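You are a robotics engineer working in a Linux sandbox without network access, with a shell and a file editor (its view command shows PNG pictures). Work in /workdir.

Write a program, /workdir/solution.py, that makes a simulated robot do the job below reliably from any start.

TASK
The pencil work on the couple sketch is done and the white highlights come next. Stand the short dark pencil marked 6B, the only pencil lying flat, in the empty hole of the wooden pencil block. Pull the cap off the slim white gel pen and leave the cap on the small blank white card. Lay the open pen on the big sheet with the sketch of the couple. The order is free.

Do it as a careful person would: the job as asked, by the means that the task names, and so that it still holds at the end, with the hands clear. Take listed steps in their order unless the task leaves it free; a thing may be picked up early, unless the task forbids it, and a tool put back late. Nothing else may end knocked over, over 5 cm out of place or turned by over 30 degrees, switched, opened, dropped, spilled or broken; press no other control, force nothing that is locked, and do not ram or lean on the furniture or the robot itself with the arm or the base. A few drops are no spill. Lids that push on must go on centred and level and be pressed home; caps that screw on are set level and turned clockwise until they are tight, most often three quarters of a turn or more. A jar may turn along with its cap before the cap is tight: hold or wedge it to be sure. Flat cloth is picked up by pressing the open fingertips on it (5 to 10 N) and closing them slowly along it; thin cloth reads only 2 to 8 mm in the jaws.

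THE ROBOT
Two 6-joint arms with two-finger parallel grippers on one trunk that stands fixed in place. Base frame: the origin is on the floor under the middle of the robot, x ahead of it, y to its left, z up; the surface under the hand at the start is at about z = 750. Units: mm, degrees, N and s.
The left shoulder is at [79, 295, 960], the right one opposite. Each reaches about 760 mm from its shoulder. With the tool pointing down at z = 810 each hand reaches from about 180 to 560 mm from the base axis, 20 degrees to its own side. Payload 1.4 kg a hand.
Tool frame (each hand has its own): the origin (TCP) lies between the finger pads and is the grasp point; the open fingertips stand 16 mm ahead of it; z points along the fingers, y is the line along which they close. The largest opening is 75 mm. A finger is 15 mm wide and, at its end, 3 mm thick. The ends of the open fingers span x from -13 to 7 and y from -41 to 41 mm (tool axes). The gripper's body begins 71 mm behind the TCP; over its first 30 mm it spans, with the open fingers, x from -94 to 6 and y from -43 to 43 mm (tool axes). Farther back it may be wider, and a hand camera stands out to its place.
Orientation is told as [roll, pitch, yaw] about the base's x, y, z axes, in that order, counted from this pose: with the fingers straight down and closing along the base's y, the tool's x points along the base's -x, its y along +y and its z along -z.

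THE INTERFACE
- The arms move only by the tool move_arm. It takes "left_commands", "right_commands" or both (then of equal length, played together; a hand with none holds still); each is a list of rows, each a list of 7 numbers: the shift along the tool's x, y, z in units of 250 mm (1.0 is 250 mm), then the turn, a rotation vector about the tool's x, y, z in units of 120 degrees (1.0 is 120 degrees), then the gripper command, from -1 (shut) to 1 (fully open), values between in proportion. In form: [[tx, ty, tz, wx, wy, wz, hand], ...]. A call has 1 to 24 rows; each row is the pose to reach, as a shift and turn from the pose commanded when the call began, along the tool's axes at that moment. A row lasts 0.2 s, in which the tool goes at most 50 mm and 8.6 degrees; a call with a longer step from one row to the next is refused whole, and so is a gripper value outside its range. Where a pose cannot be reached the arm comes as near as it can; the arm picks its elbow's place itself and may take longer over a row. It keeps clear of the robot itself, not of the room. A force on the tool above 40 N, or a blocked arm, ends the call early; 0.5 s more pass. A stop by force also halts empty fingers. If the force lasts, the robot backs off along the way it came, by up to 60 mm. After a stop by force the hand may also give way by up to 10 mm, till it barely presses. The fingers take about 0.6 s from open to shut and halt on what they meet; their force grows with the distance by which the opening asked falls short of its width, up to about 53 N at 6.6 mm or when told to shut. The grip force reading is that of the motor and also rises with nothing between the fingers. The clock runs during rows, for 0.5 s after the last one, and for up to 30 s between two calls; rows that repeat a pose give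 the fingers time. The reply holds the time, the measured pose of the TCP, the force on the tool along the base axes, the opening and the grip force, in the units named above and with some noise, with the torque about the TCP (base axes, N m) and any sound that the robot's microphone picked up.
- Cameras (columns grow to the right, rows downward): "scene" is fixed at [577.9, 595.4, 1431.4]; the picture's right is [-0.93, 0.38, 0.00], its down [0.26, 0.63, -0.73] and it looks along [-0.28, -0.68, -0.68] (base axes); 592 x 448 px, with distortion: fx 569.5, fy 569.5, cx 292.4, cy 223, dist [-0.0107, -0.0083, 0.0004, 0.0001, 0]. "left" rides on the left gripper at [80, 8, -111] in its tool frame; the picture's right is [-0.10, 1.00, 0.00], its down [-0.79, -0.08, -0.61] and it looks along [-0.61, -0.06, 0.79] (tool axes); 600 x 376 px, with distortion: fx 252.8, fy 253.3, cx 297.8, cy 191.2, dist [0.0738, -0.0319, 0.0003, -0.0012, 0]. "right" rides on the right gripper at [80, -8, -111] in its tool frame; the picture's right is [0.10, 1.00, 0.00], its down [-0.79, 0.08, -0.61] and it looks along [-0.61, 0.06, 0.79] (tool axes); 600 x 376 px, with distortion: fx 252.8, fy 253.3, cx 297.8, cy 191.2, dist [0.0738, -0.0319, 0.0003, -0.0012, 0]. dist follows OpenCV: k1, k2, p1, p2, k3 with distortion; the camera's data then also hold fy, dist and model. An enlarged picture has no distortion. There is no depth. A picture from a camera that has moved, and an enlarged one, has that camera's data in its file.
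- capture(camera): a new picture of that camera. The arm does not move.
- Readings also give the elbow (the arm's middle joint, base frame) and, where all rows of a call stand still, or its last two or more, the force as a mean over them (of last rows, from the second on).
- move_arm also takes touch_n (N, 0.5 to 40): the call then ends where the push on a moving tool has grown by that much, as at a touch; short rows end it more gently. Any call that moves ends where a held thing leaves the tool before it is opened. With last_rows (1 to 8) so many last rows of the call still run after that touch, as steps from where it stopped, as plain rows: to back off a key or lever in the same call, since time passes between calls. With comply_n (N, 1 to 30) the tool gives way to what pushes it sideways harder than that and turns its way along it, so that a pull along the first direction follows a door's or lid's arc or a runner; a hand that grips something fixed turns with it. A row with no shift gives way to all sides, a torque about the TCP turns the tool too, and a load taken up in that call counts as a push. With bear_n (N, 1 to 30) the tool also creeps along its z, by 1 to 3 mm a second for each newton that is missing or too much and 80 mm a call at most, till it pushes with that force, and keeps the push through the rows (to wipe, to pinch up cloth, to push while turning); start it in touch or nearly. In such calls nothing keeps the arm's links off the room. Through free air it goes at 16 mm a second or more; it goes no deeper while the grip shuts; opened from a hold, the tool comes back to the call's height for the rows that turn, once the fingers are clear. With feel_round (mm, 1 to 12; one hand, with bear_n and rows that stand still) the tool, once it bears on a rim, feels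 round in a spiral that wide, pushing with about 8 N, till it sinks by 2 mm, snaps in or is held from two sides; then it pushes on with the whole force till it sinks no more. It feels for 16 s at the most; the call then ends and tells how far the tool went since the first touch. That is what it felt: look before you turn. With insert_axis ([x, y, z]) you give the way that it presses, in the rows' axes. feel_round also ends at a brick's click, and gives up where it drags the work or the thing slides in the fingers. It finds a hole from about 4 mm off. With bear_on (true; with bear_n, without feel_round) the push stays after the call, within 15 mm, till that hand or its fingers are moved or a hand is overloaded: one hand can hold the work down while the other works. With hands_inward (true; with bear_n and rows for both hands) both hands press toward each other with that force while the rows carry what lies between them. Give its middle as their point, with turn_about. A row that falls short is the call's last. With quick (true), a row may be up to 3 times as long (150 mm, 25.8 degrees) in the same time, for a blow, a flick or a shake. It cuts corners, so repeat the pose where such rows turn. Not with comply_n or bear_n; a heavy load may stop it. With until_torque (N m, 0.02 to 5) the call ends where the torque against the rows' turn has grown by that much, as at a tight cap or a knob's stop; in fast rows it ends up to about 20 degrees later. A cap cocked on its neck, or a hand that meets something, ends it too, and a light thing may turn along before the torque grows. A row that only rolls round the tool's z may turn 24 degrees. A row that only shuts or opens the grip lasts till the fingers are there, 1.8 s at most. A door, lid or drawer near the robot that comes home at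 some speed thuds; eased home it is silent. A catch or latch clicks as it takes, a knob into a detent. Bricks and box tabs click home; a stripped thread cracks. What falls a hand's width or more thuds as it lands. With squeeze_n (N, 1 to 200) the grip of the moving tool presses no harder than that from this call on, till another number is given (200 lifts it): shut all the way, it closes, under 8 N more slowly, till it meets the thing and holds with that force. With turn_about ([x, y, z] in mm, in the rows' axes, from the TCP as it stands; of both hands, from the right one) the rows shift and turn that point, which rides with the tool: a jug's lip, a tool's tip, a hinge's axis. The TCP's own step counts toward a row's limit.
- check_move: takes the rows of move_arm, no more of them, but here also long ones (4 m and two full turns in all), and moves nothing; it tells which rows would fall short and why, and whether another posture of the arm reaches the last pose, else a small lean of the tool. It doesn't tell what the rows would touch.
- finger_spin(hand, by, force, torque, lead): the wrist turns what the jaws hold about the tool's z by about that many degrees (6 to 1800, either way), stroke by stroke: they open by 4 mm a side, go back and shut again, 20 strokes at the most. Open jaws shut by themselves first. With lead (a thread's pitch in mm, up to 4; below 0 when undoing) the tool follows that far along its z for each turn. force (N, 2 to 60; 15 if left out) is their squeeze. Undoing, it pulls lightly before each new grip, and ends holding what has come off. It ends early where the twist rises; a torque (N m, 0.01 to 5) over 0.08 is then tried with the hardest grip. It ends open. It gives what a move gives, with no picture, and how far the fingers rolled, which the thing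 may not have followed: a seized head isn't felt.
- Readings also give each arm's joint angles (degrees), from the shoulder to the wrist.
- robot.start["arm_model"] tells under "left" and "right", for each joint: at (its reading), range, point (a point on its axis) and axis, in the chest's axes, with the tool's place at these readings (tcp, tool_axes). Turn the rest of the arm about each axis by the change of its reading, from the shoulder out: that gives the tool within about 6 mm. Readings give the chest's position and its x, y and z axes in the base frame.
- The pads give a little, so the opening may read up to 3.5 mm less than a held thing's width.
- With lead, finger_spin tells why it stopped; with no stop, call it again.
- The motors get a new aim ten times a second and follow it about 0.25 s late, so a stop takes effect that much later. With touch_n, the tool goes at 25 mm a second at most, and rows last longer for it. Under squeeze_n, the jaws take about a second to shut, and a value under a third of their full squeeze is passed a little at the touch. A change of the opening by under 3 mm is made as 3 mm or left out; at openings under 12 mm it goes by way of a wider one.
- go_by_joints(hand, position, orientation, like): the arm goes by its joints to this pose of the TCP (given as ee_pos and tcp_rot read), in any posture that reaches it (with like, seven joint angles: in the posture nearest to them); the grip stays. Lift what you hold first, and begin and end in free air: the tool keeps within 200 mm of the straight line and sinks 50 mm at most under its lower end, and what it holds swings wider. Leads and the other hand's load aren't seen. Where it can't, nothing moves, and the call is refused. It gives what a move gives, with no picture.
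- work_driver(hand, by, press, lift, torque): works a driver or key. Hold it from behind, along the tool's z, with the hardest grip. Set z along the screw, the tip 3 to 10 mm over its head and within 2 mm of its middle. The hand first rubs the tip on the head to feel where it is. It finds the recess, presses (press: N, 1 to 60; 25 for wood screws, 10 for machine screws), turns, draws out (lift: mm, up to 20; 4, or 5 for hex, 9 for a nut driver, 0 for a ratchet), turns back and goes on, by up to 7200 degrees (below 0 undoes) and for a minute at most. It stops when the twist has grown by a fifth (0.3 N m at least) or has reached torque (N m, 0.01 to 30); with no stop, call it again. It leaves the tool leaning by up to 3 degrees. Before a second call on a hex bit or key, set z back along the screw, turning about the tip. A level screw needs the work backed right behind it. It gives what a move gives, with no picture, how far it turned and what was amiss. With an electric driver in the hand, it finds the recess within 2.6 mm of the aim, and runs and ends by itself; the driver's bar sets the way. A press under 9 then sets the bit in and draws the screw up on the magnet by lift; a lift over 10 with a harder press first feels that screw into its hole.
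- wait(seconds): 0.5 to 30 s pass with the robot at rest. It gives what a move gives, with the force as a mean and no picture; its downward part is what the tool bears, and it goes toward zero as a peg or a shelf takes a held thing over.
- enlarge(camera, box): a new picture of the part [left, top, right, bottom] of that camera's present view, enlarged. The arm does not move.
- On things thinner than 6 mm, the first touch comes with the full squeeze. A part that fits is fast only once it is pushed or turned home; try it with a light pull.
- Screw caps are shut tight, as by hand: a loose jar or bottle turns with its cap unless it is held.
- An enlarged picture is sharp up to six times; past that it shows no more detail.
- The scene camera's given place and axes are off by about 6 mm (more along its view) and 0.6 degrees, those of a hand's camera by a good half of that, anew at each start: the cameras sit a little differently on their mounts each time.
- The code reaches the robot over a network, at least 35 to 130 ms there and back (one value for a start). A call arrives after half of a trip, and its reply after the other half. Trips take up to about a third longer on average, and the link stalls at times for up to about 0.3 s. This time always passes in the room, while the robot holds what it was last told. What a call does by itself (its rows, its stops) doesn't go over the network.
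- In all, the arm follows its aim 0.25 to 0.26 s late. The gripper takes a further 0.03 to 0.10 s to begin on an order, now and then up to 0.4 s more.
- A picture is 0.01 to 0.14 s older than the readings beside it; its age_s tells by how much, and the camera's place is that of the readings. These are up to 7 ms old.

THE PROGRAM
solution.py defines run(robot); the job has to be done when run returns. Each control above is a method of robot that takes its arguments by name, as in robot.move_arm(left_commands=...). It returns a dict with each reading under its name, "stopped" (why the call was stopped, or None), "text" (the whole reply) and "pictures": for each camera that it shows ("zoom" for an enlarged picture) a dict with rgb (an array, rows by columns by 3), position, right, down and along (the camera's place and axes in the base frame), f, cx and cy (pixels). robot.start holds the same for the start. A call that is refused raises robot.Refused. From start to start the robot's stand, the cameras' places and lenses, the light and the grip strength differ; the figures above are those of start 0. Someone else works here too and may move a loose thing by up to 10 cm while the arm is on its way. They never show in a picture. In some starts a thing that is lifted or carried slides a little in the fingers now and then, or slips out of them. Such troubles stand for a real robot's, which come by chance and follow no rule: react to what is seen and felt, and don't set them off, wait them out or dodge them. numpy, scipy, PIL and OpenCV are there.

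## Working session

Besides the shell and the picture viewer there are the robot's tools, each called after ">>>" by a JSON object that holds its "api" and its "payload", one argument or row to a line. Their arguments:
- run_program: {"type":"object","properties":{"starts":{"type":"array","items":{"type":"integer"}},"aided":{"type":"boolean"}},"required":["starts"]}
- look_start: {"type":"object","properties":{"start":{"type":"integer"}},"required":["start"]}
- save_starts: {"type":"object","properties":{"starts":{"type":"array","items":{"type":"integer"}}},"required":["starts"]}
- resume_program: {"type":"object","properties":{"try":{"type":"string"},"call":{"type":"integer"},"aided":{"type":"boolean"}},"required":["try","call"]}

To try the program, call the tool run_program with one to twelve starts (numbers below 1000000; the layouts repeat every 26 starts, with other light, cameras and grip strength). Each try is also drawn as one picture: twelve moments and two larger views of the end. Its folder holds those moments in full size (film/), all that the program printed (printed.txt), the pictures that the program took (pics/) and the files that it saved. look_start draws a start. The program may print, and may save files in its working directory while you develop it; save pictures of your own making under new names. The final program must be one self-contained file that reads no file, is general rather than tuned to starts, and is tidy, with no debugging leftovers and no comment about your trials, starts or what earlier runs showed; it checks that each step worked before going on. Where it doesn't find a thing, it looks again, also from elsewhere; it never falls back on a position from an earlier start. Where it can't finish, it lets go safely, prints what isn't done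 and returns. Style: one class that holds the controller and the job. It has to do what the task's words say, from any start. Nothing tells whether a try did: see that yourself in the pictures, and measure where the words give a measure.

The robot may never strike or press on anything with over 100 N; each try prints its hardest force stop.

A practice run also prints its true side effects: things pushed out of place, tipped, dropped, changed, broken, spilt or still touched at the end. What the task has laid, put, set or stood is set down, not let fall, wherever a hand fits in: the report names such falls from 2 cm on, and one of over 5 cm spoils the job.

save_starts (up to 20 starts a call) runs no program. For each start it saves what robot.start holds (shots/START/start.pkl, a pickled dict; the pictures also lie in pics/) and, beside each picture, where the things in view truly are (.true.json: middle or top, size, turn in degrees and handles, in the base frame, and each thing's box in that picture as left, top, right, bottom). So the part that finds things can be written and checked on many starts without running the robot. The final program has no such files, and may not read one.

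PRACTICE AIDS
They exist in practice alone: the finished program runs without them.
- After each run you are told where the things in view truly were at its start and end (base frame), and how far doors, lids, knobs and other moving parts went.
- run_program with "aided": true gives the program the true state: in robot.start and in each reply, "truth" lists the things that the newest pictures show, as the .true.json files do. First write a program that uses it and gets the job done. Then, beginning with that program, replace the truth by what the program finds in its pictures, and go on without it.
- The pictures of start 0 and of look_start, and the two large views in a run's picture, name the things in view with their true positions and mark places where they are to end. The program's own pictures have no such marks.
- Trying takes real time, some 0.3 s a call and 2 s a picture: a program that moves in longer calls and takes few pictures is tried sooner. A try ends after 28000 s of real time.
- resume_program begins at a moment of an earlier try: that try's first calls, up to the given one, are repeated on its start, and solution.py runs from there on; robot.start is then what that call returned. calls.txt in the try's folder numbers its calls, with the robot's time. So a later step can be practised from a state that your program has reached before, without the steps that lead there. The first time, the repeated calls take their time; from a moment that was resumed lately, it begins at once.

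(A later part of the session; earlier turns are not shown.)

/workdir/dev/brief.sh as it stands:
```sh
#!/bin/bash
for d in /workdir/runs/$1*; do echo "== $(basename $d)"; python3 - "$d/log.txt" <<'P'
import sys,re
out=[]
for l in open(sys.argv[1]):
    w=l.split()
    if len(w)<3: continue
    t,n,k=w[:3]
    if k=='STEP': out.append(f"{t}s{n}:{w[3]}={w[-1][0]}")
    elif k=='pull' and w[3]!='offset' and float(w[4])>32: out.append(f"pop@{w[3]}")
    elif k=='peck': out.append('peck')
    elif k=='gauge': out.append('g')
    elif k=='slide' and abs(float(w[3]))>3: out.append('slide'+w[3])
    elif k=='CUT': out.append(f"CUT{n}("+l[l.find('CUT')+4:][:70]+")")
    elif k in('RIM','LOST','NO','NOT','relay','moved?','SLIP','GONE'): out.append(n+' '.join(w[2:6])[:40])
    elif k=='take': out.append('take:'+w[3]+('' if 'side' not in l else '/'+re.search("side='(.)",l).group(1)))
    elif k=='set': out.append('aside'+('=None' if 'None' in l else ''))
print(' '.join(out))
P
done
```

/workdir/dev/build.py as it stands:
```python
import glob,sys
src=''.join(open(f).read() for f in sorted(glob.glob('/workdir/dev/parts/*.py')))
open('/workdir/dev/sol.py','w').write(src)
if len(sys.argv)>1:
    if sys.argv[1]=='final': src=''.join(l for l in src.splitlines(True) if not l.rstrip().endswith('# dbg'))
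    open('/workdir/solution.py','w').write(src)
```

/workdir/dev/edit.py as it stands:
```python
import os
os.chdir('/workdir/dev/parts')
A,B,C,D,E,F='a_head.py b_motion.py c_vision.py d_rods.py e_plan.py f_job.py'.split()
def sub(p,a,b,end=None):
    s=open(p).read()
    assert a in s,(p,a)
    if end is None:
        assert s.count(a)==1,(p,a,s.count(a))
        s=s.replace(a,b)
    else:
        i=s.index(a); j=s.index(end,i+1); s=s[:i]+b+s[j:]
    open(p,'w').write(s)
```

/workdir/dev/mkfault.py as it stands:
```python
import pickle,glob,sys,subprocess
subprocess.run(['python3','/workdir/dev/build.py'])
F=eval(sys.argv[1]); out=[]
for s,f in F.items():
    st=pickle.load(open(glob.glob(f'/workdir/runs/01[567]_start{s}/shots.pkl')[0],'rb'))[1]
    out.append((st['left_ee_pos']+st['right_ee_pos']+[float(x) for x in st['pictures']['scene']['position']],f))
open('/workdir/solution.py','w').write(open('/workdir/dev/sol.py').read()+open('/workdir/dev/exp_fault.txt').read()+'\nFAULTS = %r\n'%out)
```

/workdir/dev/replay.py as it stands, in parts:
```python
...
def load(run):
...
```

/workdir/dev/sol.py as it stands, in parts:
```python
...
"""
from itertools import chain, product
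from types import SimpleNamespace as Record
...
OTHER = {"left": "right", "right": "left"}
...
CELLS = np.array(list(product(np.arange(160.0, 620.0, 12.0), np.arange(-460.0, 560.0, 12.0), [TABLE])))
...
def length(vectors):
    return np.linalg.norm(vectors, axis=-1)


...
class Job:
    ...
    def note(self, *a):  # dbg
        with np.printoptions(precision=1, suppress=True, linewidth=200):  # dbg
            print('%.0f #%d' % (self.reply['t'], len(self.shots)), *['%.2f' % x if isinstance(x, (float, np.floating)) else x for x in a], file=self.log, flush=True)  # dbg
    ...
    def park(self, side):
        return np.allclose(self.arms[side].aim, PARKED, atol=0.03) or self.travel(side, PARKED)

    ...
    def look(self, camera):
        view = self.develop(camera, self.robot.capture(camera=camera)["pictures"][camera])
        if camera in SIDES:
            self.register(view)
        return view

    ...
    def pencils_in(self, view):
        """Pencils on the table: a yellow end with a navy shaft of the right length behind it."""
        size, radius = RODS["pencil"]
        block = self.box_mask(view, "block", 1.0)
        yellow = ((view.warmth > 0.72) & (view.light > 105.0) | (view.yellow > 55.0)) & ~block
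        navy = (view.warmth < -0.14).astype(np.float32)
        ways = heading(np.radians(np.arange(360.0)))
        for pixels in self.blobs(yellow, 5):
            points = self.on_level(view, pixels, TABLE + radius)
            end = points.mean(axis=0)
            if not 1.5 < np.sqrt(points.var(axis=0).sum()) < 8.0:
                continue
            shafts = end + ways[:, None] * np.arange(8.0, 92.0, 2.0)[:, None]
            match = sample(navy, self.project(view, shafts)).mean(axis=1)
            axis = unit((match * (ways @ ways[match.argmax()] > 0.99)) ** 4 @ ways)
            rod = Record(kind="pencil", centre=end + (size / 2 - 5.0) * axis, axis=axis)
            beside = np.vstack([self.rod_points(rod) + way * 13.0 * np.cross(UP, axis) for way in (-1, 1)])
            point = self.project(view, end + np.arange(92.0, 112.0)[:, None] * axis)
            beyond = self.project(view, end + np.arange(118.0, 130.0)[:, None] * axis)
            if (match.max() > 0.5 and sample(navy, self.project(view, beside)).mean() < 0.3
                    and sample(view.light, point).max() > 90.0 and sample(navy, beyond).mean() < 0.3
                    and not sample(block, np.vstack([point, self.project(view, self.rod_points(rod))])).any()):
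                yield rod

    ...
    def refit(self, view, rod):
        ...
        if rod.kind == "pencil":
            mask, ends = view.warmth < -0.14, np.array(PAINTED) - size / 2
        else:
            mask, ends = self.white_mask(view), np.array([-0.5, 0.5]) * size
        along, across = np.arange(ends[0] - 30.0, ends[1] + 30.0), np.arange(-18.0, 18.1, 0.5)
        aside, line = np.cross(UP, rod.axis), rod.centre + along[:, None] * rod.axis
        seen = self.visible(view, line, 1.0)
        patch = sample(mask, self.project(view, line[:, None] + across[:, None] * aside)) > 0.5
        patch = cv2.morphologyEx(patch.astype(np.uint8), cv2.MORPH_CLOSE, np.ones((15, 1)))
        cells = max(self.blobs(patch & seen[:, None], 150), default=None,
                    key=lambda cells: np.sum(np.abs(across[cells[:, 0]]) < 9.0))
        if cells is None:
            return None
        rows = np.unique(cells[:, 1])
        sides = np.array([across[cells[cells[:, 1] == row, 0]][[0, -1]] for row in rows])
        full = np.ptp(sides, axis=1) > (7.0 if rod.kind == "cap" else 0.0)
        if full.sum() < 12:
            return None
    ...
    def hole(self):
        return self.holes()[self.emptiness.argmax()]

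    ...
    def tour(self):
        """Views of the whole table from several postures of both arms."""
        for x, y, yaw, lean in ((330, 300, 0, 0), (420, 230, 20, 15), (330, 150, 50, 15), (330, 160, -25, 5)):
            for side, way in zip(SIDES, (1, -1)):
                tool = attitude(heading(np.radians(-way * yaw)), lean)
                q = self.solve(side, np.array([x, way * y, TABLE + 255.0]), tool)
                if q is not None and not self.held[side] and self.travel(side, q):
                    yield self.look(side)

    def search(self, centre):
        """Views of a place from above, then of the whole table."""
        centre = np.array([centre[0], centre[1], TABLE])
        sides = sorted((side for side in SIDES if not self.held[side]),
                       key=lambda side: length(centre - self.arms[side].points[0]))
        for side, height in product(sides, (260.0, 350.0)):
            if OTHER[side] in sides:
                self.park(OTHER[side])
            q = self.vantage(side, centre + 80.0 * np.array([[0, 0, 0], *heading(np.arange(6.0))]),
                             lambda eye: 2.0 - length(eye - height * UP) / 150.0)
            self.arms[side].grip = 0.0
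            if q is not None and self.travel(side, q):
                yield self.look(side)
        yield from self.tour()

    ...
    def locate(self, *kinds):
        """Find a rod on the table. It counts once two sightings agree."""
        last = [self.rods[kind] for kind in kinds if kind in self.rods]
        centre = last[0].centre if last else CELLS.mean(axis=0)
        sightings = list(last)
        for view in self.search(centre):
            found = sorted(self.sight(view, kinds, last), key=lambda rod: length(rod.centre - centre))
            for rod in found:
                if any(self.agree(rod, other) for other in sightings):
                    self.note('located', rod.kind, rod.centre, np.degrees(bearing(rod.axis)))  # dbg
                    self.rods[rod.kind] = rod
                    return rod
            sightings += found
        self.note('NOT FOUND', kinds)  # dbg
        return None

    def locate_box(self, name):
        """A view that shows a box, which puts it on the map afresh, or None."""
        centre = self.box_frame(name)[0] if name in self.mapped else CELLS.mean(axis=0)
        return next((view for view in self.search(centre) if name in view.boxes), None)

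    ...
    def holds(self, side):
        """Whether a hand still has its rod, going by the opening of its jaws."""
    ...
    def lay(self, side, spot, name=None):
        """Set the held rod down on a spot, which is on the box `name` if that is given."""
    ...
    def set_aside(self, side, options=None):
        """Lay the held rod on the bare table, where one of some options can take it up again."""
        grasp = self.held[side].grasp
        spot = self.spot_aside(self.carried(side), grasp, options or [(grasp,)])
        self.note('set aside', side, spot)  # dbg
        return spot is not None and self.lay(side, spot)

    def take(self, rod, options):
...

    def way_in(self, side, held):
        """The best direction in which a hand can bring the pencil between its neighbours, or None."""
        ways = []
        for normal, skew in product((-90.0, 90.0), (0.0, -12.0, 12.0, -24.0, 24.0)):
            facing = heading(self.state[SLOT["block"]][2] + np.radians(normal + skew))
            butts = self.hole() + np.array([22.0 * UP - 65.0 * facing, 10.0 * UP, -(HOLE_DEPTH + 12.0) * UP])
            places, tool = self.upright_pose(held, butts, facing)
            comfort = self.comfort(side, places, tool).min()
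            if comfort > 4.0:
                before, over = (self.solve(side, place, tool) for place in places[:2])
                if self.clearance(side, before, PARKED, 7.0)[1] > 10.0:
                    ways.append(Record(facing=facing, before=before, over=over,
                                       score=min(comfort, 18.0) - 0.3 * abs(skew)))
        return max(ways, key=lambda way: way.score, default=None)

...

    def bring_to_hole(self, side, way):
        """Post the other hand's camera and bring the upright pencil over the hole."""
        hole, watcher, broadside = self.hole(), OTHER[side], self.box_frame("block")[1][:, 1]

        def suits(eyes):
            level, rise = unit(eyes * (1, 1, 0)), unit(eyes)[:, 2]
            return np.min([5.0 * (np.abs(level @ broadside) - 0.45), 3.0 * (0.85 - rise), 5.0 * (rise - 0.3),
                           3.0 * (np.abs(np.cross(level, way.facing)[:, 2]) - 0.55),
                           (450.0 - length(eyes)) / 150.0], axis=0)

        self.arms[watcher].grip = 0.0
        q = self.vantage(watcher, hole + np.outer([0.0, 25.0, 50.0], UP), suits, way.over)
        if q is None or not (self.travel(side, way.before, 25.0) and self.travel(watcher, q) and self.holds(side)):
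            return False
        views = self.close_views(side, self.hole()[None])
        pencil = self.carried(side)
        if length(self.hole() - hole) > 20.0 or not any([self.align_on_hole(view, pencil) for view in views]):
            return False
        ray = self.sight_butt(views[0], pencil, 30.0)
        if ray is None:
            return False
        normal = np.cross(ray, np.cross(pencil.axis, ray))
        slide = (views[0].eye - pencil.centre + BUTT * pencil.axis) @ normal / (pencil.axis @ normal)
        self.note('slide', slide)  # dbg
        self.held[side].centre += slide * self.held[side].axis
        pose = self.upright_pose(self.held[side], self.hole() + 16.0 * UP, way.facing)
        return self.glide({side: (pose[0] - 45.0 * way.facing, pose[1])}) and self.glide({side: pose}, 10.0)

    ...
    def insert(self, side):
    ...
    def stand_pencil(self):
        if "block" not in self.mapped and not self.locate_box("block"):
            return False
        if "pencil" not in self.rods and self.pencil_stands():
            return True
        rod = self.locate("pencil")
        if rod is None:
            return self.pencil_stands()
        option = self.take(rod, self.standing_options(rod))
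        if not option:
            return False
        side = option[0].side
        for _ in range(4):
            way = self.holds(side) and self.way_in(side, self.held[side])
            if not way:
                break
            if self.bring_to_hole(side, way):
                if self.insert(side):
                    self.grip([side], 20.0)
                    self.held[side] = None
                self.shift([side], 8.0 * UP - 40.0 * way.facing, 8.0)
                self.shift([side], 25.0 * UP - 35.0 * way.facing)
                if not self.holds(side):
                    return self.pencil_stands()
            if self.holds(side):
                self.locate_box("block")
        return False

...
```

View /tmp/m.png

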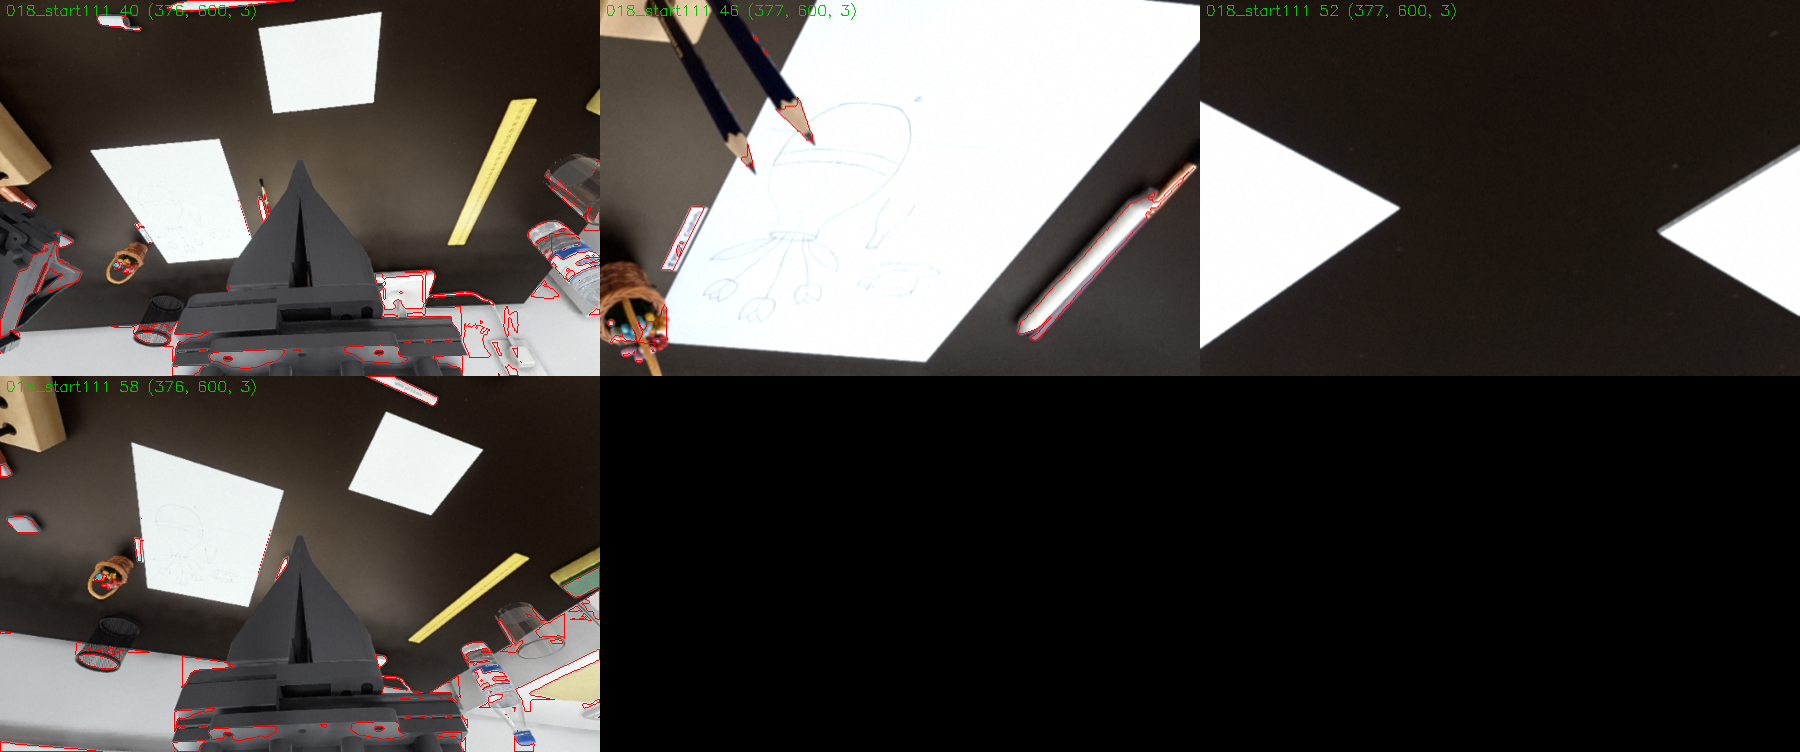

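```bash
cd /workdir/dev && cat > /tmp/e.py <<'EOF'
import sys; sys.path.insert(0,'/workdir/dev')
from edit import *
sub(A,'from itertools import chain, product','from itertools import chain, islice, product')
sub(E,'''    def search(self, centre):
        """Views of a place from above, then of the whole table."""''','''    def overlook(self, centre):
        """Views of a place from above, by the hands that are free."""''')
sub(E,'''                yield self.look(side)
        yield from self.tour()
''','''                yield self.look(side)

    def search(self, centre):
        """Views of a place, then of the whole table, then of the strip next to the robot."""
        yield from self.overlook(centre)
        yield from self.tour()
        for y in (320.0, 110.0, -110.0, -320.0):
            yield from islice(self.overlook((240.0, y)), 1)
''')
sub(E,'''        for view in self.search(centre):
            found = sorted''','''        second_looks = (view for rod in islice(sightings, len(last), len(last) + 3)
                        for view in self.overlook(rod.centre))
        for view in chain(self.search(centre), second_looks):
            found = sorted''')
sub(E,'''        return spot is not None and self.lay(side, spot)
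''','''        if spot is None or self.lay(side, spot):
            return spot is not None
        if self.holds(side):
            self.bare &= length(CELLS - spot.centre) > 20.0
        return False
''')
sub(F,'''            way = self.holds(side) and self.way_in(side, self.held[side])
''','''            way = self.holds(side) and self.locate_box("block") and self.way_in(side, self.held[side])
''')
sub(F,'''            if self.holds(side):
                self.locate_box("block")
''','')
sub(F,'''        self.arms[watcher].grip = 0.0
''','''        self.arms[watcher].grip = 0.0
        self.park(watcher)
''')
EOF
python3 /tmp/e.py && sed -i 's/^    def way_in(self, side, held):$/    def locate_box(self, name):\n        side = next((s for s in SIDES if self.held[s]), "left"); held = self.held[side]/; s/return Job.way_in(self, side, held)/return Job.locate_box(self, name)/' exp_fault.txt && python3 mkfault.py "{111:('drop','pen'),115:('box','block',(20,60,0.1)),116:('box','block',(-50,-40,-0.15)),119:('box','sheet',(-20,90,0.1)),120:('shove','capped pen',(-80,30),-20),121:('shove','pencil',(80,10),20)}"
```

```text
(no output)
```

>>> {"api": "run_program", "payload": {
  "starts": [111,115,116,119,120,121],
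  "aided": true
}}

```text
start 111: the program ran to its end; ended at 239 s after 208 calls; force stops 0; side effects: none; picture: runs/019_start111/film.png
truly, at the start (base frame, mm): drawing pencil middle [280.0, 0.0, 753.0], turned 0.0 degrees; hole 4 of the pencil block top [374.0, -150.0, 758.0], turned 0.0 degrees; gel pen middle [300.0, 150.0, 755.0], turned -90.0 degrees; sketch sheet middle [575.0, 58.0, 750.0], its own corners [[426.0, 162.0, 750.0], [427.0, -48.0, 750.0], [724.0, -47.0, 750.0], [723.0, 163.0, 750.0]], 100% lying open; drawing pencil middle [290.0, -150.0, 845.0], turned 11.0 degrees; drawing pencil middle [318.0, -150.0, 836.0], turned -7.0 degrees; drawing pencil middle [346.0, -150.0, 839.0], turned -12.0 degrees; drawing pencil middle [402.0, -150.0, 845.0], turned -1.0 degrees; drawing pencil middle [430.0, -150.0, 836.0], turned -1.0 degrees; pen cap middle [300.0, 93.0, 757.0], turned -90.0 degrees; pencil block middle [360.0, -150.0, 775.0], turned 0.0 degrees; small mount board middle [340.0, 330.0, 751.0], turned -90.0 degrees; block eraser middle [500.0, -225.0, 756.0], turned 10.0 degrees; battery eraser middle [533.0, -294.0, 759.0], turned -6.0 degrees; eraser button middle [554.0, -297.0, 769.0], slid to -0.0 (shut 0.0, open 2.0); blending brush middle [595.0, 215.0, 754.0], turned -179.0 degrees
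truly, at the end (base frame, mm): drawing pencil middle [375.0, -151.0, 816.0], turned 45.0 degrees; hole 4 of the pencil block top [374.0, -152.0, 758.0], turned -1.0 degrees; gel pen middle [535.0, 91.0, 755.0], turned -16.0 degrees; sketch sheet middle [576.0, 62.0, 750.0], its own corners [[430.0, 171.0, 750.0], [425.0, -39.0, 750.0], [722.0, -47.0, 750.0], [727.0, 163.0, 750.0]], 100% lying open; pen cap middle [337.0, 334.0, 759.0], turned 124.0 degrees; small mount board middle [340.0, 330.0, 751.0], turned -90.0 degrees; drawing pencil middle [318.0, -151.0, 836.0], turned 4.0 degrees; drawing pencil middle [346.0, -151.0, 839.0], turned -10.0 degrees; drawing pencil middle [402.0, -152.0, 845.0], turned -2.0 degrees; drawing pencil middle [430.0, -152.0, 836.0], turned -1.0 degrees; pencil block middle [360.0, -152.0, 775.0], turned -1.0 degrees; battery eraser middle [533.0, -294.0, 759.0], turned -6.0 degrees; block eraser middle [500.0, -225.0, 756.0], turned 10.0 degrees; eraser button middle [554.0, -297.0, 769.0], slid to -0.0 (shut 0.0, open 2.0); sandpaper lead pointer middle [540.0, -375.0, 754.0], turned 3.0 degrees; shading study middle [580.0, -545.0, 751.0], turned -2.0 degrees
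truly, parts that move: eraser button slides from 0 (shut) to 2 (open) mm: -0 at the start, -0 to -0 on the way, -0 at the end; eraser nib turns from 0 (shut) to 360 (open) degrees: -0 at the start, -0 to -0 on the way, -0 at the end

start 115: the program ran to its end; ended at 345 s after 236 calls; force stops 0; side effects: none; picture: runs/019_start115/film.png
truly, at the start (base frame, mm): drawing pencil middle [330.0, -50.0, 753.0], turned 0.0 degrees; hole 4 of the pencil block top [424.0, -200.0, 758.0], turned 0.0 degrees; gel pen middle [350.0, 100.0, 755.0], turned -90.0 degrees; sketch sheet middle [625.0, 8.0, 750.0], its own corners [[476.0, 112.0, 750.0], [477.0, -98.0, 750.0], [774.0, -97.0, 750.0], [773.0, 113.0, 750.0]], 100% lying open; drawing pencil middle [340.0, -200.0, 845.0], turned 11.0 degrees; drawing pencil middle [368.0, -200.0, 836.0], turned -7.0 degrees; drawing pencil middle [396.0, -200.0, 839.0], turned -12.0 degrees; drawing pencil middle [452.0, -200.0, 845.0], turned -1.0 degrees; pen cap middle [350.0, 43.0, 757.0], turned -90.0 degrees; drawing pencil middle [480.0, -200.0, 836.0], turned -1.0 degrees; pencil block middle [410.0, -200.0, 775.0], turned 0.0 degrees; small mount board middle [390.0, 280.0, 751.0], turned -90.0 degrees; block eraser middle [550.0, -275.0, 756.0], turned 10.0 degrees; blending brush middle [645.0, 165.0, 754.0], turned -179.0 degrees; blending stump middle [661.0, 154.0, 755.0], turned 180.0 degrees; battery eraser middle [583.0, -344.0, 759.0], turned -6.0 degrees
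truly, at the end (base frame, mm): drawing pencil middle [428.0, -200.0, 816.0], turned 0.0 degrees; hole 4 of the pencil block top [426.0, -201.0, 758.0], turned 0.0 degrees; gel pen middle [583.0, 8.0, 755.0], turned -52.0 degrees; sketch sheet middle [625.0, 8.0, 750.0], its own corners [[476.0, 112.0, 750.0], [477.0, -98.0, 750.0], [774.0, -97.0, 750.0], [773.0, 113.0, 750.0]], 100% lying open; drawing pencil middle [338.0, -206.0, 846.0], turned -124.0 degrees; drawing pencil middle [366.0, -198.0, 837.0], turned 151.0 degrees; drawing pencil middle [397.0, -197.0, 840.0], turned 89.0 degrees; pen cap middle [388.0, 278.0, 759.0], turned -177.0 degrees; drawing pencil middle [454.0, -197.0, 846.0], turned 89.0 degrees; small mount board middle [390.0, 280.0, 751.0], turned -90.0 degrees; drawing pencil middle [481.0, -200.0, 836.0], turned 6.0 degrees; pencil block middle [412.0, -201.0, 775.0], turned 0.0 degrees; block eraser middle [550.0, -275.0, 756.0], turned 10.0 degrees; battery eraser middle [583.0, -344.0, 759.0], turned -6.0 degrees; eraser button middle [604.0, -347.0, 769.0], slid to -0.0 (shut 0.0, open 2.0); sandpaper lead pointer middle [590.0, -425.0, 754.0], turned 3.0 degrees
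truly, parts that move: eraser button slides from 0 (shut) to 2 (open) mm: -0 at the start, -0 to -0 on the way, -0 at the end; eraser nib turns from 0 (shut) to 360 (open) degrees: -0 at the start, -0 to -0 on the way, -0 at the end

start 116: the program ran to its end; ended at 189 s after 153 calls; force stops 0; side effects: none; picture: runs/019_start116/film.png
truly, at the start (base frame, mm): drawing pencil middle [330.0, 50.0, 753.0], turned 0.0 degrees; hole 4 of the pencil block top [424.0, -100.0, 758.0], turned 0.0 degrees; gel pen middle [350.0, 200.0, 755.0], turned -90.0 degrees; sketch sheet middle [625.0, 108.0, 750.0], its own corners [[476.0, 212.0, 750.0], [477.0, 2.0, 750.0], [774.0, 3.0, 750.0], [773.0, 213.0, 750.0]], 100% lying open; drawing pencil middle [340.0, -100.0, 845.0], turned 11.0 degrees; drawing pencil middle [368.0, -100.0, 836.0], turned -7.0 degrees; drawing pencil middle [396.0, -100.0, 839.0], turned -12.0 degrees; pen cap middle [350.0, 143.0, 757.0], turned -90.0 degrees; drawing pencil middle [452.0, -100.0, 845.0], turned -1.0 degrees; pencil block middle [410.0, -100.0, 775.0], turned 0.0 degrees; drawing pencil middle [480.0, -100.0, 836.0], turned -1.0 degrees; small mount board middle [390.0, 380.0, 751.0], turned -90.0 degrees; block eraser middle [550.0, -175.0, 756.0], turned 10.0 degrees; blending brush middle [645.0, 265.0, 754.0], turned -179.0 degrees; blending stump middle [661.0, 254.0, 755.0], turned 180.0 degrees; battery eraser middle [583.0, -244.0, 759.0], turned -6.0 degrees
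truly, at the end (base frame, mm): drawing pencil middle [424.0, -101.0, 816.0], turned -149.0 degrees; hole 4 of the pencil block top [424.0, -100.0, 758.0], turned 0.0 degrees; gel pen middle [585.0, 109.0, 755.0], turned -47.0 degrees; sketch sheet middle [625.0, 108.0, 750.0], its own corners [[476.0, 212.0, 750.0], [477.0, 2.0, 750.0], [774.0, 3.0, 750.0], [773.0, 213.0, 750.0]], 100% lying open; pen cap middle [385.0, 379.0, 759.0], turned -75.0 degrees; small mount board middle [389.0, 383.0, 751.0], turned -90.0 degrees; drawing pencil middle [340.0, -100.0, 845.0], turned 1.0 degrees; drawing pencil middle [368.0, -100.0, 836.0], turned -1.0 degrees; drawing pencil middle [396.0, -100.0, 839.0], turned -3.0 degrees; drawing pencil middle [452.0, -100.0, 845.0], turned -3.0 degrees; drawing pencil middle [480.0, -101.0, 836.0], turned 1.0 degrees; pencil block middle [410.0, -100.0, 775.0], turned 0.0 degrees; battery eraser middle [583.0, -244.0, 759.0], turned -6.0 degrees; shavings tray middle [438.0, -652.0, 773.0], turned -90.0 degrees; sandpaper lead pointer middle [590.0, -325.0, 754.0], turned 3.0 degrees; eraser button middle [604.0, -247.0, 769.0], slid to -0.0 (shut 0.0, open 2.0)
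truly, parts that move: eraser button slides from 0 (shut) to 2 (open) mm: -0 at the start, -0 to -0 on the way, -0 at the end

start 119: the program ran to its end; ended at 195 s after 144 calls; force stops 0; side effects: none; picture: runs/019_start119/film.png
truly, at the start (base frame, mm): drawing pencil middle [280.0, 0.0, 753.0], turned 0.0 degrees; hole 4 of the pencil block top [374.0, -150.0, 758.0], turned 0.0 degrees; gel pen middle [300.0, 150.0, 755.0], turned -90.0 degrees; sketch sheet middle [575.0, 58.0, 750.0], its own corners [[426.0, 163.0, 750.0], [427.0, -47.0, 750.0], [724.0, -47.0, 750.0], [723.0, 163.0, 750.0]], 100% lying open; drawing pencil middle [290.0, -150.0, 845.0], turned 11.0 degrees; drawing pencil middle [318.0, -150.0, 836.0], turned -7.0 degrees; drawing pencil middle [346.0, -150.0, 839.0], turned -12.0 degrees; drawing pencil middle [402.0, -150.0, 845.0], turned -1.0 degrees; drawing pencil middle [430.0, -150.0, 836.0], turned -1.0 degrees; pencil block middle [360.0, -150.0, 775.0], turned 0.0 degrees; pen cap middle [300.0, 93.0, 757.0], turned -90.0 degrees; small mount board middle [340.0, 330.0, 751.0], turned -90.0 degrees; block eraser middle [500.0, -225.0, 756.0], turned 10.0 degrees; blending brush middle [595.0, 215.0, 754.0], turned -179.0 degrees; blending stump middle [611.0, 204.0, 755.0], turned 180.0 degrees; battery eraser middle [534.0, -294.0, 759.0], turned -6.0 degrees
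truly, at the end (base frame, mm): drawing pencil middle [376.0, -153.0, 816.0], turned -30.0 degrees; hole 4 of the pencil block top [376.0, -154.0, 758.0], turned -1.0 degrees; gel pen middle [554.0, 146.0, 755.0], turned -4.0 degrees; sketch sheet middle [574.0, 58.0, 750.0], its own corners [[426.0, 163.0, 750.0], [426.0, -47.0, 750.0], [723.0, -46.0, 750.0], [723.0, 164.0, 750.0]], 100% lying open; pen cap middle [338.0, 333.0, 759.0], turned 24.0 degrees; small mount board middle [340.0, 330.0, 751.0], turned -90.0 degrees; drawing pencil middle [292.0, -152.0, 845.0], turned -4.0 degrees; drawing pencil middle [320.0, -152.0, 836.0], turned 2.0 degrees; drawing pencil middle [348.0, -153.0, 839.0], turned 14.0 degrees; drawing pencil middle [404.0, -154.0, 845.0], turned -3.0 degrees; drawing pencil middle [432.0, -155.0, 836.0], turned 17.0 degrees; pencil block middle [362.0, -153.0, 775.0], turned -1.0 degrees; battery eraser middle [534.0, -294.0, 759.0], turned -6.0 degrees; block eraser middle [500.0, -225.0, 756.0], turned 10.0 degrees; eraser button middle [554.0, -296.0, 769.0], slid to -0.0 (shut 0.0, open 2.0); sandpaper lead pointer middle [540.0, -375.0, 754.0], turned 3.0 degrees
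truly, parts that move: eraser button slides from 0 (shut) to 2 (open) mm: -0 at the start, -0 to -0 on the way, -0 at the end; eraser nib turns from 0 (shut) to 360 (open) degrees: -0 at the start, -0 to -0 on the way, -0 at the end

start 120: the program ran to its end; ended at 254 s after 207 calls; force stops 0; side effects: none; picture: runs/019_start120/film.png
truly, at the start (base frame, mm): drawing pencil middle [330.0, -50.0, 753.0], turned 0.0 degrees; hole 4 of the pencil block top [424.0, -200.0, 758.0], turned 0.0 degrees; gel pen middle [350.0, 100.0, 755.0], turned -90.0 degrees; sketch sheet middle [625.0, 8.0, 750.0], its own corners [[476.0, 113.0, 750.0], [477.0, -97.0, 750.0], [774.0, -97.0, 750.0], [773.0, 113.0, 750.0]], 100% lying open; drawing pencil middle [340.0, -200.0, 845.0], turned 11.0 degrees; drawing pencil middle [368.0, -200.0, 836.0], turned -7.0 degrees; drawing pencil middle [396.0, -200.0, 839.0], turned -12.0 degrees; drawing pencil middle [452.0, -200.0, 845.0], turned -1.0 degrees; drawing pencil middle [480.0, -200.0, 836.0], turned -1.0 degrees; pencil block middle [410.0, -200.0, 775.0], turned 0.0 degrees; pen cap middle [350.0, 43.0, 757.0], turned -90.0 degrees; small mount board middle [390.0, 280.0, 751.0], turned -90.0 degrees; block eraser middle [550.0, -275.0, 756.0], turned 10.0 degrees; battery eraser middle [584.0, -344.0, 759.0], turned -6.0 degrees; eraser button middle [604.0, -346.0, 769.0], slid to -0.0 (shut 0.0, open 2.0); kneaded eraser middle [665.0, -270.0, 756.0]
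truly, at the end (base frame, mm): drawing pencil middle [424.0, -201.0, 816.0], turned -46.0 degrees; hole 4 of the pencil block top [424.0, -200.0, 758.0], turned 0.0 degrees; gel pen middle [586.0, 8.0, 755.0], turned -44.0 degrees; sketch sheet middle [625.0, 8.0, 750.0], its own corners [[476.0, 113.0, 750.0], [477.0, -97.0, 750.0], [774.0, -97.0, 750.0], [773.0, 113.0, 750.0]], 100% lying open; drawing pencil middle [341.0, -200.0, 845.0], turned 8.0 degrees; drawing pencil middle [369.0, -200.0, 836.0], turned 5.0 degrees; drawing pencil middle [397.0, -200.0, 839.0], turned 13.0 degrees; pen cap middle [385.0, 277.0, 759.0], turned -64.0 degrees; drawing pencil middle [453.0, -200.0, 845.0], turned 4.0 degrees; small mount board middle [390.0, 280.0, 751.0], turned -90.0 degrees; drawing pencil middle [481.0, -200.0, 836.0], turned 10.0 degrees; pencil block middle [410.0, -200.0, 775.0], turned 0.0 degrees; block eraser middle [550.0, -275.0, 756.0], turned 10.0 degrees; battery eraser middle [584.0, -344.0, 759.0], turned -6.0 degrees; eraser button middle [604.0, -346.0, 769.0], slid to -0.0 (shut 0.0, open 2.0); sandpaper lead pointer middle [590.0, -425.0, 754.0], turned 3.0 degrees
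truly, parts that move: eraser button slides from 0 (shut) to 2 (open) mm: -0 at the start, -0 to -0 on the way, -0 at the end; eraser nib turns from 0 (shut) to 360 (open) degrees: -0 at the start, -0 to -0 on the way, -0 at the end

start 121: the program crashed; ended at 38 s after 25 calls; force stops 0; side effects: none; picture: runs/019_start121/film.png
truly, at the start (base frame, mm): drawing pencil middle [280.0, 0.0, 753.0], turned 0.0 degrees; hole 4 of the pencil block top [374.0, -150.0, 758.0], turned 0.0 degrees; gel pen middle [300.0, 150.0, 755.0], turned -90.0 degrees; sketch sheet middle [575.0, 58.0, 750.0], its own corners [[426.0, 162.0, 750.0], [427.0, -48.0, 750.0], [724.0, -47.0, 750.0], [723.0, 163.0, 750.0]], 100% lying open; drawing pencil middle [290.0, -150.0, 845.0], turned 11.0 degrees; drawing pencil middle [318.0, -150.0, 836.0], turned -7.0 degrees; drawing pencil middle [346.0, -150.0, 839.0], turned -12.0 degrees; drawing pencil middle [402.0, -150.0, 845.0], turned -1.0 degrees; drawing pencil middle [430.0, -150.0, 836.0], turned -1.0 degrees; pencil block middle [360.0, -150.0, 775.0], turned 0.0 degrees; pen cap middle [300.0, 93.0, 757.0], turned -90.0 degrees; small mount board middle [340.0, 330.0, 751.0], turned -90.0 degrees; block eraser middle [500.0, -225.0, 756.0], turned 10.0 degrees; battery eraser middle [533.0, -294.0, 759.0], turned -6.0 degrees; eraser button middle [554.0, -297.0, 769.0], slid to -0.0 (shut 0.0, open 2.0); blending brush middle [595.0, 215.0, 754.0], turned -179.0 degrees
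truly, at the end (base frame, mm): drawing pencil middle [280.0, 0.0, 753.0], turned 0.0 degrees; hole 4 of the pencil block top [374.0, -150.0, 758.0], turned 0.0 degrees; gel pen middle [300.0, 150.0, 755.0], turned -90.0 degrees; sketch sheet middle [575.0, 58.0, 750.0], its own corners [[426.0, 162.0, 750.0], [427.0, -48.0, 750.0], [724.0, -47.0, 750.0], [723.0, 163.0, 750.0]], 100% lying open; pen cap middle [300.0, 93.0, 757.0], turned -90.0 degrees; drawing pencil middle [290.0, -150.0, 845.0], turned 11.0 degrees; drawing pencil middle [318.0, -150.0, 836.0], turned -7.0 degrees; drawing pencil middle [346.0, -150.0, 839.0], turned -12.0 degrees; pencil block middle [360.0, -150.0, 775.0], turned 0.0 degrees; drawing pencil middle [402.0, -150.0, 845.0], turned -1.0 degrees; drawing pencil middle [430.0, -150.0, 836.0], turned -1.0 degrees; block eraser middle [500.0, -225.0, 756.0], turned 10.0 degrees; small mount board middle [340.0, 330.0, 751.0], turned -90.0 degrees; battery eraser middle [533.0, -294.0, 759.0], turned -6.0 degrees; eraser button middle [554.0, -297.0, 769.0], slid to -0.0 (shut 0.0, open 2.0); paper slip middle [622.0, -55.0, 750.0], its own corners [[650.0, -49.0, 750.0], [593.0, -50.0, 750.0], [593.0, -60.0, 750.0], [650.0, -60.0, 750.0]], 100% lying open
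truly, parts that move: eraser button slides from 0 (shut) to 2 (open) mm: -0 at the start, -0 to -0 on the way, -0 at the end; eraser nib turns from 0 (shut) to 360 (open) degrees: -0 at the start, -0 to -0 on the way, -0 at the end
Traceback (most recent call last):
  File "solution.py", line 1703, in run
    job.run()
    ~~~~~~~^^
  File "solution.py", line 1638, in run
    if self.attempt(*steps[name]):
       ~~~~~~~~~~~~^^^^^^^^^^^^^^
  File "solution.py", line 1622, in attempt
    return action(*arguments)
  File "solution.py", line 1480, in stand_pencil
    option = self.take(rod, self.standing_options(rod))
  File "solution.py", line 1297, in take
    return option if self.pick(rod, option) else None
                     ~~~~~~~~~^^^^^^^^^^^^^
  File "solution.py", line 1676, in pick
    if not self.fired and f[0] == 'shove' and f[1] == rod.kind: self.shove(*f[1:])
                                                                ~~~~~~~~~~^^^^^^^^
  File "solution.py", line 1669, in shove
    assert Job.pick(self, rod, o) and Job.lay(self, o[0].side, spot)
           ^^^^^^^^^^^^^^^^^^^^^^^^^^^^^^^^^^^^^^^^^^^^^^^^^^^^^^^^^
AssertionError
```

```bash
cd /workdir && python3 dev/build.py dev; dev/brief.sh 019 | cut -c1-900; echo; tail -8 runs/019_start121/log.txt | cut -c1-200; echo; grep -A22 "SLIP" runs/019_start115/log.txt | cut -c1-190; echo; grep -A4 SLIP runs/019_start119/log.txt | cut -c1-190
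```

```text
== 019_start111
take:pencil/l g peck 67s#23:stand=T take:capped/l pop@17.00 aside 116s#28:pull=T #28SLIP injected ('drop', 'pen') #28LOST left pen take:pen/l #69moved? sheet 41.13 2.33 200s#69:lay=T take:cap/l 230s#75:leave=T 230s#77:stand=T 230s#77:pull=T 234s#78:lay=T
== 019_start115
take:pencil/r #13SLIP injected ('box', 'block', aside 66s#20:stand=F take:capped/l #23NO ROUTE right [ 87s#23:pull=F 87s#23:lay=F 87s#23:leave=F take:pencil/r aside 149s#33:stand=F take:capped/l #35moved? sheet 86.53 66.38 #35moved? block 86.53 1.01 pop@28.00 aside 216s#38:pull=T #39moved? sheet 276.95 245.61 #39moved? block 270.61 3.84 233s#40:lay=T take:cap/l 262s#45:leave=T take:pencil/r g peck 329s#60:stand=T 329s#60:pull=T 339s#61:lay=T 342s#62:leave=T
== 019_start116
take:pencil/l #10SLIP injected ('box', 'block', #11moved? sheet 524.58 416.19 #11moved? block 441.19 5.76 g g peck 65s#25:stand=T take:capped/l pop@17.00 aside 124s#30:pull=T 143s#32:lay=T take:cap/l 183s#39:leave=T 183s#41:stand=T 183s#41:pull=T 186s#42:lay=T
== 019_start119
take:pencil/l g peck 77s#24:stand=T take:capped/l pop@17.00 aside 133s#29:pull=T #29SLIP injected ('box', 'sheet', #31moved? sheet 836.51 0.92 152s#31:lay=T take:cap/l 184s#36:leave=T 184s#38:stand=T 184s#38:pull=T 191s#39:lay=T
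== 019_start120
#5moved? block 59.11 41.65 #5moved? card 59.11 58.59 #5moved? sheet 59.11 36.16 take:pencil/r #16moved? card 96.56 8.79 #16moved? sheet 33.79 18.90 #20moved? card 110.09 4.18 #20moved? sheet 29.18 38.10 g g peck #27RIM [ 0.9 4. g g peck 87s#36:stand=T take:capped/l #38SLIP injected ('shove', 'capped 139s#42:pull=F 139s#42:lay=F 139s#42:leave=F 148s#47:stand=T take:capped/l pop@17.00 aside 194s#53:pull=T 212s#55:lay=T take:cap/l 247s#60:leave=T 247s#62:stand=T 247s#62:pull=T 250s#63:lay=T
== 019_start121
take:pencil/l #10SLIP injected ('shove', 'pencil',

32 #9 vantage left [-89.   10.3 276.3] 1.39
32 #9 travel left route 0 to [233.4 -47.3 903.6] [51.5 35.  77.2 70.6 72.2 31.6] needed [27. 27.]
35 #10 reg left {'sheet': 0.26} cost 1.37 d [-0.5  0.9 -1.3]
35 #10 located pencil [282.7   0.9 753.6] 0.17
35 #10 SLIP injected ('shove', 'pencil', (80, 10), 20)
35 #10 travel left route 0 to [282.7   0.9 810.6] [ 50.9  30.5 101.8  44.4  97.2  52.9] needed [27.  19.3]
37 #11 reg left {'sheet': 0.29, 'block': 0.6} cost 3.44 d [-2.2  1.  -1.3]
37 #11   refit left pencil slide 38.94 off 0.00 slant 0.00 47 79.00 [41. -1.] [0.6 0.9]

38 #13 SLIP injected ('box', 'block', (20, 60, 0.1))
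38 #13 travel left route 0 to [ 330.  300. 1005.] [-1.2 10.  84.9 85.  89.6 -2. ] needed [27. 27.]
40 #14 reg left {'card': 1.0, 'sheet': 0.78} cost 2.49 d [ 0.  -0.3 -0.3]
40 #14 travel left route 0 to [ 420.  230. 1005.] [  9.8  17.1  75.3  72.6  87.1 -10.8] needed [27. 27.]
42 #15 reg left {'card': 0.36, 'sheet': 0.59} cost 0.97 d [ 0.1  0.1 -0.2]
42 #15 travel left route 0 to [ 330.  150. 1005.] [ 27.6   3.9  90.7  71.1  83.9 -22.6] needed [27. 27.]
44 #16 reg left {'card': 0.23, 'sheet': 0.7} cost 1.38 d [-0.2  0.4  0. ]
44 #16 travel left route 0 to [ 330.  160. 1005.] [22.2 10.8 83.  82.7 93.  46.2] needed [27. 27.]
47 #17 reg left {'card': 1.0, 'sheet': 0.64} cost 1.95 d [-0.1 -0.4 -0. ]
47 #17 vantage left [ 12.5 -18.3 317.9] 1.59
47 #17 travel left route 0 to [297.9 304.2 925.9] [ 20.9  11.2 110.9  71.1 115.6 -24.4] needed [27. 27.]
50 #18 reg left {'card': 0.34} cost 0.48 d [ 0.6 -0.4 -0.2]
50 #18 vantage left [ 38.  -21.1 260.9] 1.71
50 #18 travel left route 0 to [306.5  67.7 866. ] [ 20.7  28.9 103.8  55.5  57.7  52.1] needed [27. 27.]
54 #19 reg left nothing
54 #19 vantage left [-50.6 148.8 362.8] 0.75
54 #19 travel left route 0 to [200.   42.6 963.4] [ 34.2   3.3 112.6  68.   58.5  80.5] needed [27. 27.]
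56 #20 reg left nothing
56 #20 set aside right namespace(kind='pencil', centre=array([304. , -28. , 753.6]), axis=array([ 1. , -0.3,  0. ]))
56 #20 travel left route 0 to [ 308.9  360.2 1006.3] [-15.  -8. 102.  70.  90.   0.] needed [27. 27.]
59 #20 travel right route 0 to [308.8 -29.3 787.9] [32.5 53.4 77.  66.2 67.4 50.2] needed [24.2 21.1]
62 #20   down right -5.00 [2.7 1.1 9.4] [ 0.4 -0.6  0.2] [0.3, -1.5, 1.1]
63 #20   down right 0.00 [1.5 1.  4. ] [ 0.3 -0.7  0.2] [0.5, 0.6, 1.3]

133 #29 SLIP injected ('box', 'sheet', (-20, 90, 0.1))
133 #29 travel right route 5 to [ 303.2 -365.  1007.3] [-15.  -8. 102.  70.  90.   0.] needed [27. 27.]
138 #29 travel left route 0 to [507.6 150.8 787.9] [ 20.8  33.6 111.   -2.7 100.2  22.3] needed [26.9 10.4]
141 #30 reg left nothing
141 #30 paper sheet 28 31 -73.93
```

```bash
cd /workdir; for f in runs/01[67]*/log.txt; do echo -n "${f:14:5} "; grep -B1 "refit .* pencil" $f | awk '/ reg /{ if (match($0,/block.: [0-9.]*/)) printf "%s block=%s ", $4, substr($0,RSTART+8,RLENGTH-8); else printf "%s none ", $4} /refit/{printf "(%s/%s) ", $12,$13}'; echo; done; python3 - <<'EOF'
import sys; sys.path.insert(0,'/workdir/dev')
from replay import *
job,get=load('019_start121'); v=get(11)
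im=v.rgb[...,::-1].copy(); m=im.copy(); m[v.warmth<-0.14]=(0,0,255)
job,get=load('019_start115'); w=get(13)
cv2.imwrite('/tmp/m.png',np.hstack([cv2.resize(np.hstack([im[:188,220:380],m[:188,220:380]]),None,fx=2,fy=2),w.rgb[...,::-1]]))
EOF
```

```text
108/l left block=0.6 (88/87.00) left block=0.41 (89/87.00) 
109/l right block=0.58 (88/87.00) right block=0.31 (88/87.00) 
110/l left block=0.62 (88/87.00) left block=0.46 (89/87.00) 
111/l left block=0.48 (89/87.00) left block=0.31 (88/87.00) 
112/l right block=0.66 (87/88.00) right block=0.35 (88/87.00) 
113/l left block=0.56 (87/87.00) left block=0.34 (87/87.00) 
114/l left block=0.55 (88/87.00) left block=0.35 (88/87.00) 
115/l right block=0.63 (88/88.00) right block=0.34 (88/88.00) 
116/l left block=0.66 (87/87.00) left block=0.54 (89/87.00) right block=0.26 (87/88.00) right block=0.27 (89/87.00) 
117/l left block=0.6 (87/87.00) left block=0.35 (88/87.00) 
118/l right block=0.6 (88/87.00) right block=0.3 (88/87.00) 
119/l left block=0.61 (87/88.00) left block=0.34 (88/88.00) 
120/l right block=0.46 (87/88.00) right block=0.29 (88/88.00) 
121/l left block=0.62 (87/87.00) left block=0.35 (88/87.00) 
122/l right block=0.54 (88/87.00) right block=0.31 (88/87.00) 
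123/l left block=0.59 (89/87.00) left block=0.39 (89/87.00) 
124/l right block=0.56 (88/87.00) right block=0.3 (88/88.00) 
125/l right block=0.64 (89/87.00) right block=0.34 (88/87.00) 
126/l right block=0.61 (87/88.00) right block=0.32 (88/87.00) 
127/l right block=0.53 (88/87.00) right block=0.29 (88/87.00) 
128/l right block=0.69 (74/88.00) right block=0.4 (87/88.00) 
129/l right block=0.66 (86/88.00) right block=0.37 (88/87.00) 
5003/ right block=0.59 (88/88.00) right block=0.33 (88/88.00) 
77001 left block=0.49 (88/87.00) left block=0.33 (89/87.00) 
```

View /tmp/m.png

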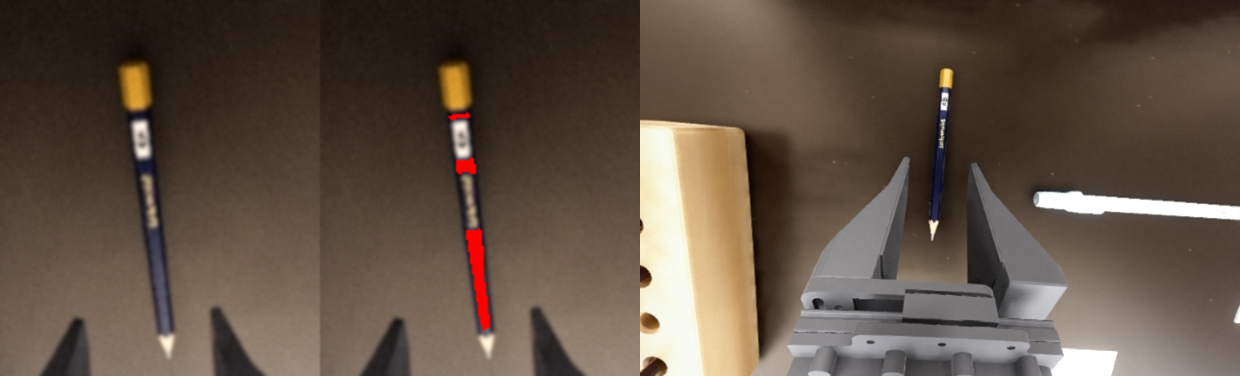

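```bash
cd /workdir/dev && cat > /tmp/e.py <<'EOF'
import sys; sys.path.insert(0,'/workdir/dev')
from edit import *
sub(D,'''        patch = cv2.morphologyEx(patch.astype(np.uint8), cv2.MORPH_CLOSE, np.ones((15, 1)))
''','''        lettering = np.ones((29 if rod.kind == "pencil" else 15, 1))
        patch = cv2.morphologyEx(patch.astype(np.uint8), cv2.MORPH_CLOSE, lettering)
''')
sub(F,'''self.holds(side) and self.locate_box("block") and''','''self.holds(side) and self.see_block(side) and''')
sub(F,'''    def bring_to_hole(self''','''    def see_block(self, side):
        """Make sure of the block's place, taking the hand with the pencil out of the way if need be."""
        views = chain(map(self.look, (side, OTHER[side])), self.overlook(self.hole()))
        return any("block" in view.boxes for view in views) or self.park(side) and self.locate_box("block")

    def bring_to_hole(self''')
sub(D,'''            if (match.max() > 0.5 and''','''            self.note('  pencil?', rod.centre, match.max())  # dbg
            if (match.max() > 0.5 and''')
EOF
python3 /tmp/e.py && python3 build.py dev && cat > /tmp/p.py <<'EOF'
import os
os.environ['OMP_NUM_THREADS']=os.environ['OPENBLAS_NUM_THREADS']='1'
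import sys; sys.path.insert(0,'/workdir/dev')
from replay import *
import re
from multiprocessing import Pool
def one(d):
    run=os.path.basename(d); job,get=load(run)
    m=re.search(r"#(\d+) located pencil \[([^\]]*)",open(d+'/log.txt').read()); N=int(m.group(1)); c=np.array(m.group(2).split(),float)
    good,bad=[],[]
    for n in range(1,N+1):
        v=get(n); got=[]; job.note=lambda *a:got.append(a)
        list(job.pencils_in(v))
        for _,p,s in got: (good if length(p-c)<35 else bad).append(round(float(s),2))
    return f"{run[9:]} true {good} false {sorted(bad)[::-1][:3]}"
with Pool(2) as p:
    for r in p.imap(one,sorted(glob.glob('/workdir/runs/01[67]*'))): print(r)
EOF
python3 /tmp/p.py
```

```text
108 true [0.66, 0.68, 0.64, 0.76, 0.65] false [0.64, 0.55, 0.32]
109 true [0.77, 0.74, 0.79, 0.58, 0.61, 0.61] false [0.55, 0.5, 0.34]
110 true [0.61, 0.62, 0.59, 0.62] false [0.74, 0.58, 0.57]
111 true [0.68, 0.6, 0.76, 0.66, 0.62, 0.59, 0.61] false [0.45, 0.37, 0.34]
112 true [0.66, 0.74, 0.81, 0.82, 0.63, 0.63, 0.62] false [0.62, 0.55, 0.54]
113 true [0.63, 0.78, 0.61, 0.7, 0.59, 0.7, 0.6] false [0.56, 0.34, 0.33]
114 true [0.63, 0.64, 0.68, 0.82, 0.6, 0.64, 0.62] false [0.86, 0.47, 0.46]
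115 true [0.61, 0.59, 0.68, 0.65, 0.76, 0.56, 0.61, 0.65] false [0.52, 0.45, 0.4]
116 true [0.76, 0.59, 0.72, 0.64, 0.58, 0.63] false [0.65, 0.65, 0.51]
117 true [0.58, 0.64, 0.64] false [0.33, 0.32, 0.25]
118 true [0.77, 0.72, 0.88, 0.83, 0.64, 0.63, 0.63] false [0.7, 0.61, 0.38]
119 true [0.59, 0.58, 0.64, 0.6, 0.59, 0.62] false [0.31, 0.23, 0.18]
120 true [0.73, 0.79, 0.6, 0.59, 0.58] false [0.45, 0.31, 0.28]
121 true [0.58, 0.6, 0.54, 0.56, 0.6] false [0.3, 0.24, 0.21]
122 true [0.62, 0.59, 0.73, 0.72, 0.61, 0.68, 0.62] false [0.67, 0.54, 0.51]
123 true [0.67, 0.61, 0.84, 0.62, 0.66, 0.61] false [0.52, 0.51, 0.48]
124 true [0.61, 0.73, 0.68, 0.58, 0.64, 0.62, 0.62] false [0.5, 0.41, 0.39]
125 true [0.76, 0.84, 0.66, 0.62, 0.67, 0.62] false [0.41, 0.32, 0.3]
126 true [0.63, 0.58, 0.78, 0.62, 0.58, 0.6, 0.62] false [0.37, 0.34, 0.33]
127 true [0.62, 0.79, 0.76, 0.79, 0.61, 0.63, 0.63] false [0.66, 0.61, 0.51]
128 true [0.63, 0.55, 0.73, 0.6, 0.72, 0.59, 0.58, 0.61] false [0.57, 0.56, 0.4]
129 true [0.62, 0.65, 0.73, 0.71, 0.6, 0.58, 0.61] false [0.61, 0.52, 0.47]
5003 true [0.61, 0.62, 0.62, 0.53, 0.61, 0.68] false [0.72, 0.47, 0.35]
77001 true [0.62, 0.73, 0.67, 0.78, 0.62, 0.63, 0.62] false [0.79, 0.55, 0.35]
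```

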